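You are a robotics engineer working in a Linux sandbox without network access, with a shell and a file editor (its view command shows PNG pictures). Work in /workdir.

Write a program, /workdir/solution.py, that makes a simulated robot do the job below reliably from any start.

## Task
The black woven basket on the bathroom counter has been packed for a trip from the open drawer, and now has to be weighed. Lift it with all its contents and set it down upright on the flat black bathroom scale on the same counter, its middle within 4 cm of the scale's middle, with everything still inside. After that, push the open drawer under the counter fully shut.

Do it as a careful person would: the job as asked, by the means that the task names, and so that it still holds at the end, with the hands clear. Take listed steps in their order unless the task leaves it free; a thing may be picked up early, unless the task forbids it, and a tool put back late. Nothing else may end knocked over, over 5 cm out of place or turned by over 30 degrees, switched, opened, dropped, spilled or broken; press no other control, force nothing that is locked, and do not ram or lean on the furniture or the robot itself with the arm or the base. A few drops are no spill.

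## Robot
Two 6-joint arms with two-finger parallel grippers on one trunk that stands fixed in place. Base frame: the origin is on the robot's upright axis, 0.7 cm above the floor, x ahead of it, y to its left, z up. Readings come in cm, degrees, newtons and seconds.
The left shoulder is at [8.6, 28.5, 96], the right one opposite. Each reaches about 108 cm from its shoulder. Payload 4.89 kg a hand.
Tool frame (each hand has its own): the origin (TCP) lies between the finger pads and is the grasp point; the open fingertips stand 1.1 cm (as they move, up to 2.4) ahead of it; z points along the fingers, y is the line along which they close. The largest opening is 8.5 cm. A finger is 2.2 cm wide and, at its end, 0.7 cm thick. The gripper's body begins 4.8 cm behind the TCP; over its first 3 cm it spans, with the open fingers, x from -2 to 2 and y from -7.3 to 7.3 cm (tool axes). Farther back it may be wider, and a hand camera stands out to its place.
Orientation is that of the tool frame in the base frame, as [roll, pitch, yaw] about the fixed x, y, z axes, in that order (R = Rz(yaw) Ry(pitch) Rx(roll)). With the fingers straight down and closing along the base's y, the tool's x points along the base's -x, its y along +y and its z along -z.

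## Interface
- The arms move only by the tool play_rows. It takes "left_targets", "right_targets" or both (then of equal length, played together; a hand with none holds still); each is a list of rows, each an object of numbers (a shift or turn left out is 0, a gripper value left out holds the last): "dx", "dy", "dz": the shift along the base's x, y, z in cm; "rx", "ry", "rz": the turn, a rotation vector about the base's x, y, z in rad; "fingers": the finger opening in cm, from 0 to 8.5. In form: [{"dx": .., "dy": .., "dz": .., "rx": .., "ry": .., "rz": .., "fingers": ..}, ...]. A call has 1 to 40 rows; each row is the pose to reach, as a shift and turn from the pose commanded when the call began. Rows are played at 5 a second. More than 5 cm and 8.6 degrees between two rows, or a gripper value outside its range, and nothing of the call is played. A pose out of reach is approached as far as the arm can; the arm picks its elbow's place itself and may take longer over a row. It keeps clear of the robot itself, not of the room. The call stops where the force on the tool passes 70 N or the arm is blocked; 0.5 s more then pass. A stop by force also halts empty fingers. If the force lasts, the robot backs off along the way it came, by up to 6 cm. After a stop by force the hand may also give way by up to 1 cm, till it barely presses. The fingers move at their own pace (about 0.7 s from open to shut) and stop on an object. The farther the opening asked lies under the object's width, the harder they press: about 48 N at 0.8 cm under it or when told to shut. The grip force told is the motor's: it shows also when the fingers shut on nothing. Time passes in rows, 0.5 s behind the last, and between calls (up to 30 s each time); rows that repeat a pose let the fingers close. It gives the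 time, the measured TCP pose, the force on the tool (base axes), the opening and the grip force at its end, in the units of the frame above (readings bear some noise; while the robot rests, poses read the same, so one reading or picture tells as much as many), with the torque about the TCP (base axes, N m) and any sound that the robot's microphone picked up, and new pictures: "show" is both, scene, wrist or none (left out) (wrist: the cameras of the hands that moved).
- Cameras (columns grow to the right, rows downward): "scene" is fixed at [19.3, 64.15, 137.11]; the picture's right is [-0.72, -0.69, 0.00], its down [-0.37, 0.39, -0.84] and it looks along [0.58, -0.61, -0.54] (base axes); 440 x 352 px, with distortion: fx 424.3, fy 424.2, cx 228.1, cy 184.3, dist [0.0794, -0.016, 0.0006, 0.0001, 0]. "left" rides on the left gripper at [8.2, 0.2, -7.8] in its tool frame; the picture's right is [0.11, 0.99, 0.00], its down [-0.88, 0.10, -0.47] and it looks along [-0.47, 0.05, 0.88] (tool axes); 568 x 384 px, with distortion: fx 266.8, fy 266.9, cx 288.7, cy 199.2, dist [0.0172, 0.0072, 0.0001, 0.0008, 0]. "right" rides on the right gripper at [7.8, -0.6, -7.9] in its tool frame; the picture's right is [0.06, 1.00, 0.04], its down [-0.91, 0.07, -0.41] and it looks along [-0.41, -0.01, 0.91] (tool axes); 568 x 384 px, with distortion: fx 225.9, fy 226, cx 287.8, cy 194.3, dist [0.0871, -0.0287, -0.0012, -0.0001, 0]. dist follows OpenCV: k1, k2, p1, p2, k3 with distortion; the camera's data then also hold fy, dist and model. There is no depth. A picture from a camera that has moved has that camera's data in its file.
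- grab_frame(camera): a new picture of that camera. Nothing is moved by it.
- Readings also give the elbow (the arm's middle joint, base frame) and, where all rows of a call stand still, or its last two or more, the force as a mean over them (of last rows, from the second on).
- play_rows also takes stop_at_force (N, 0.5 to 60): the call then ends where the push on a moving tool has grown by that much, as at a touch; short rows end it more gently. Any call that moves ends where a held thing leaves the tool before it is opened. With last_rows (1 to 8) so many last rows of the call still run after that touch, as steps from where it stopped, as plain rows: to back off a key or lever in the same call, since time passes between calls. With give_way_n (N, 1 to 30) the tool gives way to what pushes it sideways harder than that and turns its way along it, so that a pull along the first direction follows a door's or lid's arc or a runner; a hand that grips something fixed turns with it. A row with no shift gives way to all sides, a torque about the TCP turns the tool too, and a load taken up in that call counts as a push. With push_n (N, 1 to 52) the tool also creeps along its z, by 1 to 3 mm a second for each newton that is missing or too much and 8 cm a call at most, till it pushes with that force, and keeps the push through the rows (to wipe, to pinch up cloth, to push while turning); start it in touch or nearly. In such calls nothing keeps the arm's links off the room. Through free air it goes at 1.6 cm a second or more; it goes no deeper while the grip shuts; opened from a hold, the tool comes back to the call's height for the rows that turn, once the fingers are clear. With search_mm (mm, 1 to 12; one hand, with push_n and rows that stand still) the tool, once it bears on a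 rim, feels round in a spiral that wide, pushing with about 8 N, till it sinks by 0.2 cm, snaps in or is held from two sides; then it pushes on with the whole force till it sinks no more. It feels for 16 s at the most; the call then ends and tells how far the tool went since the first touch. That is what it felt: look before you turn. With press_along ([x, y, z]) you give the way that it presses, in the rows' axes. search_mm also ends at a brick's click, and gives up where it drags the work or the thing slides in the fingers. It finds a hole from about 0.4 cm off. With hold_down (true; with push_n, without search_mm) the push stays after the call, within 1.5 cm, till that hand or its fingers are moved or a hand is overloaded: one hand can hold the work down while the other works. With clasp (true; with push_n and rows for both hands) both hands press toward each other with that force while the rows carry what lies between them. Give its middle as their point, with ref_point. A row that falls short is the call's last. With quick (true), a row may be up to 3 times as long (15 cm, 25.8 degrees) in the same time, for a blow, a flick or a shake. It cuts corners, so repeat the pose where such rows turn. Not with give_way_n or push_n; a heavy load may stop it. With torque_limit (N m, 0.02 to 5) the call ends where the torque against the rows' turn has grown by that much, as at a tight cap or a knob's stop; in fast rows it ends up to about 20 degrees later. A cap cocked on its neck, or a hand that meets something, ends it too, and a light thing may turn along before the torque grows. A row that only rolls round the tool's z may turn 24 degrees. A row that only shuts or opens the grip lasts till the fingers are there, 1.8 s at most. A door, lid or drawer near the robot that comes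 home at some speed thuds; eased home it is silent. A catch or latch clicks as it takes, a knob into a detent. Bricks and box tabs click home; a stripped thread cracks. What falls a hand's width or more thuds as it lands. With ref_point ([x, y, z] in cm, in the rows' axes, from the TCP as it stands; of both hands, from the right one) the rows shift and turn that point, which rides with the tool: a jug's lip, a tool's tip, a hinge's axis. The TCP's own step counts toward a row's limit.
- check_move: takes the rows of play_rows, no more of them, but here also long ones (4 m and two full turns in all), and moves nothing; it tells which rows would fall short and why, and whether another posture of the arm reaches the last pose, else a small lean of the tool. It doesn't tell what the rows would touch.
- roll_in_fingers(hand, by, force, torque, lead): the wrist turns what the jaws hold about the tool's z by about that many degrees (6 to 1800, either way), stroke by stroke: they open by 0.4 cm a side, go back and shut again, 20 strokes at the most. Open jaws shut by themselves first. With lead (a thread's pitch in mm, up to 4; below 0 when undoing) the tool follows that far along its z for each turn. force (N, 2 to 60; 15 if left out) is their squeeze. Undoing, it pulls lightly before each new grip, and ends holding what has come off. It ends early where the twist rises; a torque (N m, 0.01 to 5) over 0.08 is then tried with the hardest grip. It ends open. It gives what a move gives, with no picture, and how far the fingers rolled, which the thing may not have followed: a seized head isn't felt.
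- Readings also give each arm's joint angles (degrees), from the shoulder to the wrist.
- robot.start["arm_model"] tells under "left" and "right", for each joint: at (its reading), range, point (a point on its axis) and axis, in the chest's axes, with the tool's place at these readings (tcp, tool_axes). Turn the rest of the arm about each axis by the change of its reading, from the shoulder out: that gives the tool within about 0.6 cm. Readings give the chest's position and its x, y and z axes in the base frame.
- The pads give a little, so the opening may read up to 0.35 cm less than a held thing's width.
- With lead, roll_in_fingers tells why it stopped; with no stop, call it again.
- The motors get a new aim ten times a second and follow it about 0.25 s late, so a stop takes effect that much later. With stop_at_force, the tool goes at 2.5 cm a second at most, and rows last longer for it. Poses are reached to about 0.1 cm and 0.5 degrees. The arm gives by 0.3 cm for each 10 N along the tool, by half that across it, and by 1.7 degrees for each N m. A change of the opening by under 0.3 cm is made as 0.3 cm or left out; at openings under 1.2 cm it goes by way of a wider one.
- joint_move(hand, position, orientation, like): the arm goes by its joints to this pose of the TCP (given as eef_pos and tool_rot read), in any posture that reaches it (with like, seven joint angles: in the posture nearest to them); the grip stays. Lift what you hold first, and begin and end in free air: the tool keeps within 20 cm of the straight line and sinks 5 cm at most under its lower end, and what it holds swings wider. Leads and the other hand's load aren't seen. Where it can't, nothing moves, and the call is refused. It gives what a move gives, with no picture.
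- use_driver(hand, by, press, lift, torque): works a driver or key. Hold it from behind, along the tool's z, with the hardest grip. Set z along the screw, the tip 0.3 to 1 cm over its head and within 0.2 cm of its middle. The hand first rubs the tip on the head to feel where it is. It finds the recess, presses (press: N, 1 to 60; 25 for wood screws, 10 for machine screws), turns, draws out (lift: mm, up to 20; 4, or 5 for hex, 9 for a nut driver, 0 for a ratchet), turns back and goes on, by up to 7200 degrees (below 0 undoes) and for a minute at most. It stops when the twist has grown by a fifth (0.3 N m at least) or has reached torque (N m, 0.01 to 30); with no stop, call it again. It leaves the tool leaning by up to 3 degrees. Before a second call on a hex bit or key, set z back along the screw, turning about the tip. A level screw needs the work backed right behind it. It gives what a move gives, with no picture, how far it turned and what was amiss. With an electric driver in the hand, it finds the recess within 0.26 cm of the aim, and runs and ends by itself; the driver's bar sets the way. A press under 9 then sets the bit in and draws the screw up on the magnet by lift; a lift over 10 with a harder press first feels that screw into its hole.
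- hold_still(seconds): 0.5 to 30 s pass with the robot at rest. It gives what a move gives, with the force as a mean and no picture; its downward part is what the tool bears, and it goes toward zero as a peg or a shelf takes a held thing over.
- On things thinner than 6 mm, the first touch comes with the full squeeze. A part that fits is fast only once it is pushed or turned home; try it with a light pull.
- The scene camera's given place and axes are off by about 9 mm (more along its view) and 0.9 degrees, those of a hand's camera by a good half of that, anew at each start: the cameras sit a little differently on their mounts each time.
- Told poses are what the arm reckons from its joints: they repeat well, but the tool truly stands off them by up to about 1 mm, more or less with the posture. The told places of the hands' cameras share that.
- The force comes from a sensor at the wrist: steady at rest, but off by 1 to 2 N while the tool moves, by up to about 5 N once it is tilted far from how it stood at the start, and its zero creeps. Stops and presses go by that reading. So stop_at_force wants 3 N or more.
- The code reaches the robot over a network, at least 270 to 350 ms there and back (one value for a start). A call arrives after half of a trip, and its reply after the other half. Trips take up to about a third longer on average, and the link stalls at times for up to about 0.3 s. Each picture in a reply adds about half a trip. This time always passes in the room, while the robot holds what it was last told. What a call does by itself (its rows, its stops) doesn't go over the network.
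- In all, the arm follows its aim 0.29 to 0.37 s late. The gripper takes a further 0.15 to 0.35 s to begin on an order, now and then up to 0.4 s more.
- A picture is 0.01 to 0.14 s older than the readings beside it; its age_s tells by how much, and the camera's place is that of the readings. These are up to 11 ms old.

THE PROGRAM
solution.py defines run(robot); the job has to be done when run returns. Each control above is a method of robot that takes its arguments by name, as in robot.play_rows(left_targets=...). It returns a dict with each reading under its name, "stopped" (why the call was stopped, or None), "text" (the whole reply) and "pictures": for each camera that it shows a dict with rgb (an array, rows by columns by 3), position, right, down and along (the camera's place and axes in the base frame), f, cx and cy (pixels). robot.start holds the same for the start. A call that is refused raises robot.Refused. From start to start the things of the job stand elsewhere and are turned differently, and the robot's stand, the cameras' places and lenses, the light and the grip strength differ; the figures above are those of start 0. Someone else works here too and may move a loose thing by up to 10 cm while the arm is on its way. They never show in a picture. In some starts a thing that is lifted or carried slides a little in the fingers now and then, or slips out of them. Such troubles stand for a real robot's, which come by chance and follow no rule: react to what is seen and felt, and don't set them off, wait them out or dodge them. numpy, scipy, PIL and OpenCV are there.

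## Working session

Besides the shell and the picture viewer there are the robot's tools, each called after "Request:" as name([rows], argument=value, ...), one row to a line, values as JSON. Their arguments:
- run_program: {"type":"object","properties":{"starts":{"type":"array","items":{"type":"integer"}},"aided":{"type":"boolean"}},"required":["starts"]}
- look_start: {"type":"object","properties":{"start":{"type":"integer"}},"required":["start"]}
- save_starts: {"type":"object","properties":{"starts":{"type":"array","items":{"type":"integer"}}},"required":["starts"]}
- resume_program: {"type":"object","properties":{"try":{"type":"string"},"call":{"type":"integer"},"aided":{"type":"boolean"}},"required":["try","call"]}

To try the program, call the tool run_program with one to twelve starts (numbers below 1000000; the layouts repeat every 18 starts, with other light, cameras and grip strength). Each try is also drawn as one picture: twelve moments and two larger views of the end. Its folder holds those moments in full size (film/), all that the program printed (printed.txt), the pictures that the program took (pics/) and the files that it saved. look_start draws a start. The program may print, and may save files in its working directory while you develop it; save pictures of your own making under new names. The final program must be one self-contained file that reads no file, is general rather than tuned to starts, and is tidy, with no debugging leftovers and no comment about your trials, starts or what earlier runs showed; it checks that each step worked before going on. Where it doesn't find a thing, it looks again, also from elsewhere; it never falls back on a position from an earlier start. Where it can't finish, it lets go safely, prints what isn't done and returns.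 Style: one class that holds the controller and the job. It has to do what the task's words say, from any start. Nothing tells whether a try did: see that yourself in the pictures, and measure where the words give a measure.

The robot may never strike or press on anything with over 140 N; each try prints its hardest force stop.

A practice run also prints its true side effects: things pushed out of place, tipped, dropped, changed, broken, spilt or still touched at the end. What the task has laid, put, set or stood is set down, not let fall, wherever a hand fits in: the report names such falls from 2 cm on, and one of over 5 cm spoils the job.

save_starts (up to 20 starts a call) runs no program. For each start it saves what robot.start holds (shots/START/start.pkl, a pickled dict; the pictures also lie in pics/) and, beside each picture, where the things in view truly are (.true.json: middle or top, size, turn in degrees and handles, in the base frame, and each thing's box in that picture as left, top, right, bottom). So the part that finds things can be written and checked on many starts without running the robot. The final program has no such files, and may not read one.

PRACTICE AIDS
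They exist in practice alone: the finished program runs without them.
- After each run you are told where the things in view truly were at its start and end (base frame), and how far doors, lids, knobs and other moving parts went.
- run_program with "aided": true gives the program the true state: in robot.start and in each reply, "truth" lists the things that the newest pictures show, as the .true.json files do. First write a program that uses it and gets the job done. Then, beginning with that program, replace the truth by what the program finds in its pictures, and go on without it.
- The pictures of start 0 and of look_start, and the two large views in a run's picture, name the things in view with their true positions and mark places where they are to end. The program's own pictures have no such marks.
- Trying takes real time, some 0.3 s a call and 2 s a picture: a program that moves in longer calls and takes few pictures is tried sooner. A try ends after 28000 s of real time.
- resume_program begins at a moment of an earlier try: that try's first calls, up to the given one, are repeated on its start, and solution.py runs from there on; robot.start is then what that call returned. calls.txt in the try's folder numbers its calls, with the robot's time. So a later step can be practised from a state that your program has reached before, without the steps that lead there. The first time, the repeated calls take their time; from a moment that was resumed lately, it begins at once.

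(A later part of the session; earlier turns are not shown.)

```bash
cd /workdir; wc -l dev/main.py; cat dev/main.py
```

```text
676 dev/main.py
"""Sets the packed basket on the bathroom scale, then eases the open drawer shut.

Lengths are in cm, angles in degrees and forces in N. The pose of a thing is the array
(x, y, z of its underside, roll, pitch, yaw, size), where size scales its nominal shape.
Things are found by fitting the outlines of these shapes to the hand cameras' pictures.
"""
from itertools import product
from types import SimpleNamespace as Record

import cv2
import numpy as np
from scipy.spatial.transform import Rotation

Z, YAW, SIZE = 2, 5, 6
UP = np.array([0.0, 0.0, 1.0])


# Geometry

def turn(roll=0.0, pitch=0.0, yaw=0.0):
    return Rotation.from_euler("xyz", [roll, pitch, yaw], degrees=True).as_matrix()


def unit(vectors):
    return vectors / (np.linalg.norm(vectors, axis=-1, keepdims=True) + 1e-9)


def attitude(pose):
    return turn(*pose[3:6])


def placed(pose, points):
    """Points of a nominal shape, in the base frame."""
    return pose[:3] + pose[SIZE] * np.asarray(points) @ attitude(pose).T


def apart(a, b):
    """The distance between two poses or points, seen from above."""
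    return np.linalg.norm(a[:2] - b[:2])


def as_row(way, opening=None):
    """A shift and rotation vector, with a finger opening, as a row of a move."""
    row = dict(zip(("dx", "dy", "dz", "rx", "ry", "rz"), way.tolist()))
    return row if opening is None else {**row, "fingers": opening}


def rounded_box(width, length, height, corner, edge, dark, bulge=0.0, taper=0.0, holes=0.0, light=False):
    """A shape, as the middle lines of its top and bottom edges.

    edge is the radius of those edges and holes the size of the gaps in its wall. dark lists how
    far inside the outline a dark thing is surely dark; a light one has the dark behind it.
    """
    half = np.array([width, length]) / 2 - edge
    arcs = []
    for quarter, sign in enumerate([(1, 1), (-1, 1), (-1, -1), (1, -1)]):
        angle = np.linspace(quarter, quarter + 1, 12) * np.pi / 2
        arcs.append(sign * (half - corner) + corner * np.c_[np.cos(angle), np.sin(angle)])
    path = np.vstack(arcs + [arcs[0][:1]])
    along = np.r_[0, np.cumsum(np.linalg.norm(np.diff(path, axis=0), axis=1))]
    steps = np.linspace(0, along[-1], 120, endpoint=False)
    ring = np.stack([np.interp(steps, along, column) for column in path.T], axis=1)
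    ring -= bulge * ring / half * (ring / half)[:, ::-1] ** 2
    if light:
        ring = ring[::-1]
        shade = [ring * [0, 0.65] + [half[0] + depth, 0] for depth in dark]
    else:
        shade = [ring * (1 - depth / half) for depth in dark]

    def at(points, z):
        return np.c_[points, np.full(len(points), z)]

    return Record(width=width, height=height, edge=edge, holes=holes,
                  top=at(ring, height - edge), foot=at(ring * (1 - taper / half), min(height, 0.7)),
                  dark=at(np.vstack(shade), height - edge),
                  tangent=at(unit(np.roll(ring, -1, axis=0) - np.roll(ring, 1, axis=0)), 0))


def with_display(shape, width, length, x):
    """The shape with a light rectangle in its top added to the outline."""
    display = rounded_box(width, length, 0.0, corner=0.3, edge=0.0, dark=(1,), light=True)
    ring = display.top[::3] + (x, 0, shape.height)
    return Record(**{**vars(shape), "top": np.vstack([shape.top, ring]), "foot": np.vstack([shape.foot, ring]),
                     "tangent": np.vstack([shape.tangent, display.tangent[::3]])})


BASKET = rounded_box(22.0, 31.7, 13.1, corner=3.4, edge=0.65, dark=(0.3, 1), bulge=0.6, taper=3.0, holes=0.9)
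SCALE = with_display(rounded_box(29.2, 29.2, 2.3, corner=1.9, edge=0.3, dark=(1, 2, 3, 4), taper=0.2),
                     3.1, 6.6, x=-10.65)
DRAWER_TOP = rounded_box(1.8, 38.6, 0.0, corner=0.1, edge=0.0, dark=(1, 2, 3), light=True)

COUNTER_HEIGHT = 79.6                     # at size 1; only seeds the search
DRAWER_UNDER_COUNTER = 3.5                # from the counter's top down to the drawer front's
HANDLE = np.array([-3.7, 0.0, -12.0])     # from the middle of the drawer front's top
SHUT_BEHIND_EDGE = 4.2                    # from the counter's edge in to the shut front's middle
SCALE_AIM = np.array([0.8, 0.0, 2.3])     # on the scale's top, leaving its display free
PALM_EDGE = np.array([-2.0, 0.0, -4.8])   # in the tool frame; meets the rim when the hand leans
LIFTS = np.arange(1.0, 4.0, 0.5)          # of the hand that carries the basket, lowest first
AREA_X, AREA_Y = np.arange(35.0, 130.0), np.arange(-75.0, 75.0)

FINGERS_DOWN = np.diag([-1.0, 1.0, -1.0])
LEFT_ACROSS = turn(yaw=90) @ FINGERS_DOWN
RIGHT_ACROSS = turn(yaw=-90) @ FINGERS_DOWN
LEFT_SURVEY = turn(-25, -10) @ LEFT_ACROSS
RIGHT_SURVEY = turn(25, -10) @ RIGHT_ACROSS
LEFT_INSPECT = turn(-28, -15) @ LEFT_ACROSS
RIGHT_WATCH = turn(55, -15) @ RIGHT_ACROSS
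WALL_LEAN = turn(pitch=-13)


def beside_scale(scale, points):
    """How far points lie outside the scale's edge, seen from above."""
    return np.abs((points - scale[:3]) @ attitude(scale))[..., :2].max(axis=-1) - scale[SIZE] * SCALE.width / 2


def riding(basket, scale, level):
    """The basket as low as it can pass over a level with the scale on it, one end raised at its edge."""
    gaps = beside_scale(scale, placed(basket, BASKET.foot))
    ground = level + (SCALE.height * scale[SIZE] + 0.1) * np.clip((6 - gaps) / 3, 0, 1)
    rolls = np.linspace(-5, 5, 41)
    heights = np.max(ground - np.outer(np.tan(np.radians(rolls)), basket[SIZE] * BASKET.foot[:, 1]), axis=1)
    best = np.argmin(heights + 0.015 * rolls ** 2)
    return np.r_[basket[:2], heights[best], rolls[best], 0, basket[YAW:]]


def leaning(basket, scale, level):
    """The poses, one or none, in which the basket could lean on the scale's edge about where it is."""
    gaps, middle = beside_scale(scale, placed(basket, BASKET.foot)), beside_scale(scale, basket[:3])
    if gaps.min() > 1 or middle < -3:
        return []
    slope = SCALE.height * scale[SIZE] / gaps.max()
    roll = np.degrees(slope) * np.sign((scale - basket)[:3] @ attitude(basket)[:, 1])
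    return [np.r_[basket[:2], level + slope * (gaps.max() - middle), roll, 0, basket[YAW:]]]


# Vision

def make_view(picture):
    grey = cv2.GaussianBlur(picture["rgb"].astype(np.float32).mean(axis=2), (0, 0), 0.8)
    usable = np.zeros_like(grey)
    usable[4:-4, 4:-4] = 1
    return Record(position=np.array(picture["position"], float),
                  axes=np.array([picture["right"], picture["down"], picture["along"]], float),
                  focal=np.array([picture["f"], picture.get("fy", picture["f"])]),
                  centre=np.array([picture["cx"], picture["cy"]]),
                  dist=picture.get("dist", [0.0] * 5), usable=usable,
                  light=np.log(grey / (np.percentile(grey, 90) + 1) + 0.15).astype(np.float32))


def project(view, points):
    local = (points - view.position) @ view.axes.T
    depth = np.maximum(local[..., 2], 1e-3)
    x, y = local[..., 0] / depth, local[..., 1] / depth
    r2 = np.minimum(x * x + y * y, 2.5)
    k1, k2, p1, p2, k3 = view.dist
    gain = 1 + r2 * (k1 + r2 * (k2 + r2 * k3)) + 2 * np.clip(p1 * y + p2 * x, -0.1, 0.1)
    pixels = np.stack([x * gain + p2 * r2, y * gain + p1 * r2], axis=-1) * view.focal + view.centre
    return np.clip(pixels, -20000, 20000)


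def sample(image, pixels):
    grid = pixels.astype(np.float32).reshape(-1, pixels.shape[-2], 2)
    return cv2.remap(image, grid, None, cv2.INTER_LINEAR).reshape(pixels.shape[:-1])


def brightness(light):
    """From 0 for a black thing to 1 for the counter."""
    return np.clip((light + 0.6) / 0.4, 0, 1)


def hide(view, points, margin=12):
    """The view without the pixels that the convex body round these points covers."""
    points = points[(points - view.position) @ view.axes[2] > 0.5]
    usable = view.usable.copy()
    if len(points) > 2:
        hull = cv2.convexHull(project(view, points).astype(np.int32))
        cv2.fillConvexPoly(usable, hull, 0)
        cv2.polylines(usable, [hull], True, 0, 2 * margin)
    return Record(**{**vars(view), "usable": usable})


def hide_basket(views, basket):
    return [hide(view, placed(basket, np.vstack([BASKET.top, BASKET.foot]))) for view in views]


def likeness(before, after, basket):
    """How alike the basket looks in two views from the same place, from -1 to 1."""
    on_basket = before.usable * after.usable > hide_basket([before], basket)[0].usable
    patterns = [cv2.GaussianBlur(view.light, (0, 0), 3) - cv2.GaussianBlur(view.light, (0, 0), 10)
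                for view in (before, after)]
    return np.corrcoef([pattern[on_basket] for pattern in patterns])[0, 1]


def finger_parts(opening):
    """Corner points, in the tool frame, of the convex parts of the two fingers."""
    gap, tip = opening / 2, 2.4 - 1.3 * (opening / 8.5) ** 2
    pad = [(gap, tip), (gap + 0.8, tip), (gap, tip - 4), (gap + 1.5, tip - 4)]
    links = [(gap, tip - 3.6), (gap + 2.4, tip - 3.6), (gap + 3.4, tip - 6), (6, -7.5), (0.5, -7.5)]
    return [np.array([(x, side * y, z) for x in (-half, half) for y, z in part])
            for side in (-1, 1) for part, half in ((pad, 1.1), (links, 2.0))]


def without_holes(view, shape, height):
    """The view without light specks as small as the gaps in the shape's wall."""
    distance = max(view.position[Z] - height - shape.height / 2, 15.0)
    radius = int(round(view.focal[0] * shape.holes / distance / 2))
    disc = cv2.getStructuringElement(cv2.MORPH_ELLIPSE, (2 * radius + 1, 2 * radius + 1))
    return Record(**{**vars(view), "light": cv2.morphologyEx(view.light, cv2.MORPH_OPEN, disc)})


def outline(view, shape, pose):
    """The shape's silhouette in a view: pixels, and normals that point from dark to light."""
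    top, foot = placed(pose, shape.top), placed(pose, shape.foot)
    tangent = shape.tangent @ attitude(pose).T
    wall_seen = np.sum(np.cross(tangent, top - foot) * (view.position - top), axis=1) > 0
    points = np.where(wall_seen[:, None], foot, top)
    points += shape.edge * pose[SIZE] * unit(np.cross(tangent, view.position - points))
    pixels = project(view, points)
    along = unit(project(view, points + 0.1 * tangent) - pixels)
    return pixels, along[:, ::-1] * [-1, 1]


def find_edges(view, pixels, normals, window):
    """Offset and contrast of the dark-to-light step near each pixel, and whether it is in sight."""
    reach = int(np.ceil(2 * window))
    offsets = np.arange(-reach - 3, reach + 3.5, 0.5)
    profile = sample(view.light, pixels[:, None] + offsets[:, None] * normals[:, None])
    step = (profile[:, 8:-4] + profile[:, 10:-2] + profile[:, 12:]
            - profile[:, 4:-8] - profile[:, 2:-10] - profile[:, :-12]) / 3
    offsets = offsets[6:-6]
    peak = (step >= np.roll(step, 1, axis=1)) & (step >= np.roll(step, -1, axis=1))
    peak[:, [0, -1]] = False
    step = np.where(peak, np.clip(step, 0, 0.6), 0)
    best = np.argmax(step * np.exp(-0.5 * (offsets / window) ** 2), axis=1)
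    contrast = step[np.arange(len(best)), best]
    offset = np.where(contrast > 0, offsets[best], 0)
    usable = np.minimum(sample(view.usable, pixels), sample(view.usable, pixels + offset[:, None] * normals))
    return offset, contrast, usable > 0.99


def fit(views, shape, guess, spread):
    """Moves a pose till the outline lies on the views' edges. spread is the guess's uncertainty."""
    pose, spread = guess.copy(), np.array(spread, float)
    for window in (9, 7, 5, 4, 3, 2.5, 2, 2):
        rows, wanted = [np.eye(len(pose))], [(guess - pose) / spread]
        for view in views:
            pixels, normals = outline(view, shape, pose)
            offset, contrast, seen = find_edges(view, pixels, normals, window)
            weight = 0.3 * seen * np.sqrt(np.clip(contrast / 0.3 - 0.2, 0, 1)) / (1 + (offset / window) ** 2)
            slopes = [np.sum((outline(view, shape, pose + nudge)[0] - pixels) * normals, axis=1) / 1e-3
                      for nudge in 1e-3 * np.diag(spread)]
            rows.append(np.transpose(slopes) * weight[:, None])
            wanted.append(offset * weight)
        pose += spread * np.linalg.lstsq(np.vstack(rows), np.concatenate(wanted), rcond=None)[0]
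    return pose


def judge(views, shape, pose, darkness):
    """How much of the outline is in sight, the share of that which lies on edges, and a score."""
    in_sight = hits = score = 0.0
    for view in views:
        offset, contrast, seen = find_edges(view, *outline(view, shape, pose), 3)
        hit = seen * np.exp(-0.5 * (offset / 4) ** 2)
        shade = project(view, placed(pose, shape.dark))
        in_sight += np.mean(seen)
        hits += np.mean(hit * (contrast > 0.15))
        score += np.mean(hit * contrast / 0.6 - 0.25 * seen)
        score -= darkness * np.mean(brightness(sample(view.light, shade)) * sample(view.usable, shade))
    return Record(pose=pose, in_sight=in_sight / len(views), share=hits / max(in_sight, 1e-6), score=score)


def plan_maps(views, height):
    """The views laid on a level plane: brightness steps along x and y, coverage and brightness."""
    x, y = np.meshgrid(AREA_X, AREA_Y)
    plane = np.stack([x, y, np.full_like(x, height)], axis=-1)
    maps = np.zeros((4,) + x.shape, np.float32)
    for view in views:
        pixels = project(view, plane)
        light = cv2.GaussianBlur(sample(cv2.blur(view.light, (5, 5)), pixels), (0, 0), 0.6)
        seen = cv2.erode(sample(view.usable, pixels), np.ones((3, 3))) > 0.99
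        dy, dx = np.gradient(light)
        strength = np.hypot(dx, dy) + 0.2
        maps += np.array([dx / strength, dy / strength, np.ones_like(dx), brightness(light)]) * seen
    return maps


def search(views, shape, levels, darkness):
    """The best rough poses of a shape anywhere in reach, for pairs of height and size."""
    found = []
    for height, size in levels:
        maps = plan_maps(views, height + size * shape.top[0, Z])
        for yaw in range(-44, 45, 4):
            rotation = turn(yaw=yaw)
            normals = np.cross(shape.tangent, UP) @ rotation.T
            terms = [(shape.top, normals[:, 0]), (shape.top, normals[:, 1]), (shape.top, -0.15),
                     (shape.dark, -0.6 * darkness * len(shape.top) / len(shape.dark))]
            score = 0
            for image, (points, weight) in zip(maps, terms):
                cells = np.rint(size * points @ rotation.T).astype(int) + 27
                kernel = np.zeros((55, 55), np.float32)
                np.add.at(kernel, (cells[:, 1], cells[:, 0]), weight)
                score = score + cv2.filter2D(image, -1, kernel, borderType=cv2.BORDER_CONSTANT)
            row, column = np.unravel_index(np.argmax(score), score.shape)
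            found.append((score[row, column], np.array([AREA_X[column], AREA_Y[row], height, 0, 0, yaw, size])))
    return [pose for _, pose in sorted(found, key=lambda item: -item[0])[:5]]


def locate(views, shape, levels, guesses=(), share=0.7, in_sight=0.45, darkness=1.0, resize=0.003):
    """The pose of a shape in the views, or None if they don't bear one out."""
< truncated lines 312-368 >
...    shift = np.zeros(3) if position is None else position - self.position(hand)
        change = np.eye(3) if rotation is None else rotation @ self.rotation(hand).T
        return np.r_[shift, Rotation.from_matrix(change).as_rotvec()]

    def can_reach(self, positions, rotation):
        rows = [as_row(self.way_to(position, rotation)) for position in positions]
        return "left hand would fall short" not in self.robot.check_move(left_targets=rows)

    def play(self, **arguments):
        """Plays rows, and tells whether they were stopped."""
        self.state.update(self.robot.play_rows(**arguments))
        return bool(self.state["stopped"])

    def move_hands(self, goals, step=4.5, rest=1, **options):
        """Takes each hand straight to its (position, rotation, opening)."""
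        ways = {hand: self.way_to(position, rotation, hand) for hand, (position, rotation, _) in goals.items()}
        steps = [max(np.linalg.norm(way[:3]) / step, np.degrees(np.linalg.norm(way[3:])) / 8) for way in ways.values()]
        count = int(np.clip(np.ceil(max(steps)), 1, 40 - rest))
        for hand, (_, _, opening) in goals.items():
            options[hand + "_targets"] = [as_row(ways[hand] * min(row / count, 1), opening)
                                          for row in range(1, count + rest + 1)]
        return self.play(**options)

    def move(self, position=None, rotation=None, opening=None, **options):
        return self.move_hands({"left": (position, rotation, opening)}, **options)

    def travel(self, **goals):
        """A move through free air."""
        if self.move_hands(goals):
            raise RuntimeError("a move through free air was " + self.state["stopped"])

    def reach(self, position, rotation, opening):
        """A move of the left hand through free air that has to arrive."""
        self.travel(left=(position, rotation, opening))
        missing = self.way_to(position, rotation)
        if np.linalg.norm(missing[:3]) > 1.5 or np.degrees(np.linalg.norm(missing[3:])) > 5:
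            raise RuntimeError("the work is out of the arm's reach")

    def look(self, hand):
        """A new view from a hand's camera, with both grippers masked out."""
        view = make_view(self.robot.grab_frame(camera=hand)["pictures"][hand])
        for other in ("left", "right"):
            parts = finger_parts(self.state[other + "_opening"])
            if other != hand:
                parts += [np.array(list(product((-4, 10), (-4, 4), (-12, -6)))),
                          np.array(list(product((-5, 5), (-5, 5), (-30, -12))))]
            for part in parts:
                view = hide(view, self.position(other) + part @ self.rotation(other).T)
        return view

    # Finding the basket and the scale

    def survey(self):
        """Finds the counter's height, the basket and the scale, from two places with each camera."""
        self.travel(**{hand: (np.r_[min(self.position(hand)[0], 60), self.position(hand)[1], 123], None, 8.5)
                       for hand in ("left", "right")})
        levels = [(COUNTER_HEIGHT * size, size) for size in np.arange(0.88, 1.16, 0.015)]
        for offset in np.array([(0, 0, 0), (-6, 12, 5), (-6, -12, 5), (4, 0, 2)]):
            left, right = [], []
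            for side in (0, 18):
                self.travel(left=(offset + (78, 18 + side, 122), LEFT_SURVEY, None),
                            right=(offset + (76, -35 + side, 124), RIGHT_SURVEY, None))
                left.append(self.look("left"))
                right.append(self.look("right"))
            self.basket = locate(right, BASKET, levels, resize=0.03)
            if self.basket is None:
                continue
            self.counter = self.basket[Z]
            self.scale = locate(hide_basket(left, self.basket), SCALE, [self.basket[[Z, SIZE]]], darkness=0.3)
            if self.scale is not None:
                return
        raise RuntimeError("the basket was not found" if self.basket is None else "the scale was not found")

    def watch_post(self):
        """Where the right camera sees the basket and what it stands on, clear of the left hand."""
        return placed(self.basket, BASKET.height * UP) + (-8, -31, 22), RIGHT_WATCH, None

    def basket_levels(self):
        size = self.basket[SIZE]
        return [(self.counter + part * SCALE.height * size, size) for part in (0, 0.5, 1)]

    def inspect_basket(self):
        """Measures the basket from above with the working hand's camera."""
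        rim = placed(self.basket, BASKET.height * UP)
        for offset in ((-9, 6, 21), (-5, 10, 28), (-14, 0, 28), (-10, 20, 28)):
            self.travel(left=(rim + offset, LEFT_INSPECT, 8.5), right=self.watch_post())
            self.watched = self.look("right")
            view = hide(self.look("left"), placed(self.scale, SCALE.top))
            guesses = leaning(self.basket, self.scale, self.counter)
            basket = locate([view], BASKET, self.basket_levels(), guesses, share=0.6, in_sight=0.35)
            if basket is None:
                continue
            centred = apart(basket, rim) < 4
            self.basket, rim = basket, placed(basket, BASKET.height * UP)
            if centred:
                return
        raise RuntimeError("the basket was lost from sight")

    def basket_has_moved(self):
        return likeness(self.watched, self.look("right"), self.basket) < 0.6

    def inspect_scale(self):
        """Measures the scale anew by what shows of it beside the basket."""
        for offset in ((-20, 20, 36), (-26, 8, 40), (-14, 32, 40)):
            self.travel(left=(self.scale[:3] + offset, LEFT_INSPECT, None))
            views = hide_basket([self.look("left"), self.look("right")], self.basket)
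            scale = locate(views, SCALE, [self.scale[[Z, SIZE]]], [self.scale], share=0.55, in_sight=0.2)
            if scale is not None:
                self.scale = scale
                return
        raise RuntimeError("the scale was lost from sight")

    # Weighing

    def grip_basket(self, shift):
        """Pinches the middle of the near wall, deep, with the rim against the palm.

        The fingers narrow at the rim first, so that they pass down between the wall and the contents.
        """
        rotation = attitude(self.basket)
        rim = placed(self.basket, (shift + 0.4 - BASKET.width / 2, -0.9, BASKET.height))
        wall = rotation @ WALL_LEAN @ UP
        for lean in (18, 28, 38):
            self.grip = WALL_LEAN @ turn(roll=-lean) @ LEFT_ACROSS
            if self.can_reach([rim + 7 * wall, rim - 4 * wall], rotation @ self.grip):
                break
        deepest = rim - (rotation @ self.grip @ PALM_EDGE @ wall) * wall
        self.reach(rim + 7 * wall, rotation @ self.grip, 4.6)
        if self.basket_has_moved():
            return False
        self.empty_force = self.force()
        self.let_go = self.release_basket
        if self.move(rim, step=0.5, stop_at_force=4) or self.basket_has_moved():
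            return False
        self.play(left_targets=[{"fingers": opening} for opening in (3.4, 2.6, 2.2, 1.8, 1.4, 1.4)])
        touched = self.move(deepest - 2.6 * wall, step=0.3, stop_at_force=5)
        if not touched or (self.position() - deepest) @ wall > 1.8:
            return False
        self.move(self.position() + 0.1 * wall, opening=0, rest=4)
        self.in_hand = self.rotation().T @ (self.basket[:3] - deepest)
        return 0.4 < self.opening() < 1.05

    def follow_hand(self):
        rotation = Rotation.from_matrix(self.rotation() @ self.grip.T)
        self.basket = np.r_[self.position() + self.rotation() @ self.in_hand,
                            rotation.as_euler("xyz", degrees=True), self.basket[SIZE]]

    def hand_for(self, basket):
        rotation = attitude(basket) @ self.grip
        return basket[:3] - rotation @ self.in_hand, rotation

    def way_to_scale(self, lift):
        """The hand's poses that take the held basket from where it is to the scale's middle."""
        self.follow_hand()
        goal = self.basket.copy()
        goal[:2] = placed(self.scale, SCALE_AIM)[:2]
        goal[YAW] += np.clip(self.scale[YAW] - goal[YAW], -25, 25)
        stations = np.linspace(self.basket, goal, int(np.clip(2 * apart(self.basket, goal), 12, 39)))
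        return [self.hand_for(riding(station, self.scale, self.counter + lift)) for station in stations]

    def carry_to_scale(self):
        """Lifts the basket and carries it low, so that it can't fall far.

        After a touch or a slide it is raised till it hangs free again, and goes on. Where it has
        come down wholly, it is left for a new grip. It backs away from what keeps stopping it.
        """
        self.follow_hand()
        if beside_scale(self.scale, placed(self.basket, BASKET.foot)).min() > 1:
            self.counter = self.basket[Z]
        least_load = 2.5
        for lift in LIFTS:
            way = self.way_to_scale(lift)
            if self.move(*way[0], step=0.2, rest=3):
                return
            if self.load() > least_load and self.opening() < 1.3:
                least_load = max(least_load, 0.75 * self.load())
                rows = [as_row(self.way_to(*pose)) for pose in way[1:] + way[-1:]]
                if not self.play(left_targets=rows, stop_at_force=4) or self.load() < 1.5:
                    return
        self.move(self.position() - 1.5 * unit((way[-1][0] - way[0][0]) * (1, 1, 0)), step=0.3, stop_at_force=8)

    def set_down_basket(self):
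        """Lowers the basket till its weight is off the hand, and lets go."""
        for _ in range(3 if self.opening() > 0.3 else 0):
            self.move(self.position() - 6 * UP, step=0.25, stop_at_force=4)
            self.move(self.position() - 0.25 * UP, rest=3)
            if self.load() < 3:
                break
        self.follow_hand()
        self.release_basket()

    def release_basket(self):
        self.let_go = None
        if self.opening() < 1.7:
            self.move(opening=2.0)
        self.move(self.position() + 11 * attitude(self.basket) @ WALL_LEAN @ UP, step=1, stop_at_force=6)

    def weigh_basket(self):
        self.survey()
        self.inspect_basket()
        shifts = [0.0, -0.8, 0.8]
        for _ in range(12):
            if self.grip_basket(shifts[0]):
                self.let_go = self.set_down_basket
                self.carry_to_scale()
            else:
                shifts.append(shifts.pop(0))
            if self.let_go:
                self.let_go()
            self.inspect_basket()
            self.inspect_scale()
            if apart(self.basket, placed(self.scale, SCALE_AIM)) < 2.2:
                return
        raise RuntimeError("the basket could not be brought to the scale's middle")

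    # The drawer

    def view_drawer(self, place):
        views = []
        for offset, pitch in (((2, 0, 32), 15), ((-15, 0, 27), -3)):
            self.travel(left=(place + offset, turn(pitch=pitch) @ FINGERS_DOWN, 8.5),
                        right=(np.array([55, -45, 124]), RIGHT_SURVEY, None))
            views.append(self.look("left"))
        return views

    def find_drawer(self):
        """The pose of the open drawer's front, and how far it stands open."""
        size = self.basket[SIZE]
        level = self.counter - DRAWER_UNDER_COUNTER * size
        for offset in ((-25, -5), (-30, -25), (-30, 15), (-38, -5)):
            place = np.r_[self.scale[:2] + offset, level]
            for _ in range(3):
                views = self.view_drawer(place)
                drawer = locate(views, DRAWER_TOP, [(level, size)])
                if drawer is None:
                    break
                if apart(drawer, place) < 6:
                    return drawer, drawer_opening(views, drawer)
                place = drawer[:3]
        raise RuntimeError("the open drawer was not found")

    def before_drawer(self):
        """Where the hand hangs in free air in front of the open drawer."""
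        rotation = attitude(self.drawer)
        return placed(self.drawer, HANDLE) + rotation @ (-11, 0, 8), rotation @ LEFT_ACROSS, 4.5

    def grip_handle(self):
        """Takes the handle's bar across, with the hand as level as the room before the robot allows."""
        rotation, handle = attitude(self.drawer), placed(self.drawer, HANDLE)
        self.reach(*self.before_drawer())
        for pitch in (65, 55, 47, 40):
            grip = rotation @ turn(pitch=-pitch) @ LEFT_ACROSS
            if self.can_reach([handle - 5.5 * grip[:, Z], handle, handle + 12 * rotation[:, 0]], grip):
                break
        self.reach(handle - 4.5 * grip[:, Z], grip, None)
        self.empty_force = self.force()
        self.let_go = self.release_handle
        self.move(handle + 0.3 * grip[:, Z], step=0.4, stop_at_force=6)
        for opening in (3.2, 2.2, 1.4, 0):
            self.move(opening=opening, rest=3, give_way_n=3)
        return 0.5 < self.opening() < 1.6

    def release_handle(self):
        self.let_go = None
        self.move(opening=3.5, rest=3, give_way_n=6)
        self.move(self.position() - 4.5 * self.rotation()[:, Z], step=0.5, stop_at_force=8)
        self.move(*self.before_drawer(), step=3)

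    def push_drawer(self, way):
        """Pushes by the handle, holding the drawer back as its catch draws it in, till it is home."""
        inward = turn(yaw=self.drawer[YAW])[:, 0]
        home = placed(self.drawer, HANDLE) @ inward + way
        limits = [15, 35, 55]
        for _ in range(20):
            before = self.position()
            left = home - before @ inward
            length, step = (left - 3.5, 0.4) if left > 4.5 else (3.5, 0.1)
            stopped = self.move(before + length * inward, step=step, rest=2, stop_at_force=limits[0])
            drawn_in = (self.force() - self.empty_force) @ inward > 4
            if stopped and not drawn_in and (self.position() - before) @ inward < 0.15:
                if left < 1.5:
                    return True
                limits.pop(0)
            if not limits or left < -6:
                break
        return False

    def shut_drawer(self):
        for _ in range(3):
            self.drawer, way = self.find_drawer()
            home = self.grip_handle() and self.push_drawer(way)
            self.release_handle()
            if home:
                return
        raise RuntimeError("the drawer would not go home")

    def run(self):
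        steps = [("the basket is not on the scale", self.weigh_basket), ("the drawer is not shut", self.shut_drawer)]
        try:
            while steps:
                steps[0][1]()
                steps.pop(0)
            print("The basket stands on the scale and the drawer is shut.")
        except (RuntimeError, self.robot.Refused) as trouble:
            print(f"Not done: {' and '.join(text for text, _ in steps)} ({trouble}).")
            if self.let_go:
                self.let_go()


def run(robot):
    Job(robot).run()
```

```bash
cd /workdir; sed -n 308,372p dev/main.py
```

```text
def locate(views, shape, levels, guesses=(), share=0.7, in_sight=0.45, darkness=1.0, resize=0.003):
    """The pose of a shape in the views, or None if they don't bear one out."""
    views = [without_holes(view, shape, np.mean(levels, axis=0)[0]) for view in views]
    spread = [10, 10, 1 + COUNTER_HEIGHT * resize, 0.1, 0.1, 10, resize]
    found = [judge(views, shape, fit(views, shape, guess, spread), darkness)
             for guess in [*guesses, *search(views, shape, levels, darkness)]]
    best = max(found, key=lambda item: item.score)
    return best.pose if best.share >= share and best.in_sight >= in_sight and best.score > 0 else None


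def drawer_opening(views, drawer):
    """How far the drawer stands open, from the distance between its front and the counter's edge."""
    offsets = np.arange(2.0, 30.0, 0.2)
    x, y = np.meshgrid(offsets, np.linspace(-30, 30, 61))
    plane = placed(drawer, np.stack([x, y, np.full_like(x, 1.0)], axis=-1))
    score = 0
    for view in views:
        pixels = project(view, plane)
        light, usable = sample(view.light, pixels), sample(view.usable, pixels)
        score = score + np.sum(np.clip(light[:, 4:] - light[:, :-4], 0, 0.4) * usable[:, 4:] * usable[:, :-4], axis=0)
    return (offsets[2 + np.argmax(score)] + SHUT_BEHIND_EDGE) * drawer[SIZE]


class Job:
    """The left hand does the work; the right one holds its camera on it."""

    def __init__(self, robot):
        self.robot = robot
        self.state = dict(robot.start)
        self.counter = None
        self.basket = None
        self.scale = None
        self.drawer = None
        self.watched = None       # the right camera's view when the basket was last measured
        self.grip = None          # the tool's rotation in the held basket's frame
        self.in_hand = None       # the held basket's place in the tool frame
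        self.empty_force = None   # the force read with nothing in the hand
        self.let_go = None        # the way out of the present hold

    # Controller

    def position(self, hand="left"):
        return np.array(self.state[hand + "_eef_pos"], float)

    def rotation(self, hand="left"):
        return turn(*self.state[hand + "_tool_rot"])

    def force(self):
        return np.array(self.state["left_contact_force"], float)

    def load(self):
        return self.empty_force[Z] - self.force()[Z]

    def opening(self):
        return self.state["left_opening"]

    def way_to(self, position, rotation, hand="left"):
        """The shift and the rotation vector that lead to a pose; None leaves a part of it as it is."""
        shift = np.zeros(3) if position is None else position - self.position(hand)
        change = np.eye(3) if rotation is None else rotation @ self.rotation(hand).T
        return np.r_[shift, Rotation.from_matrix(change).as_rotvec()]

    def can_reach(self, positions, rotation):
        rows = [as_row(self.way_to(position, rotation)) for position in positions]
        return "left hand would fall short" not in self.robot.check_move(left_targets=rows)
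```

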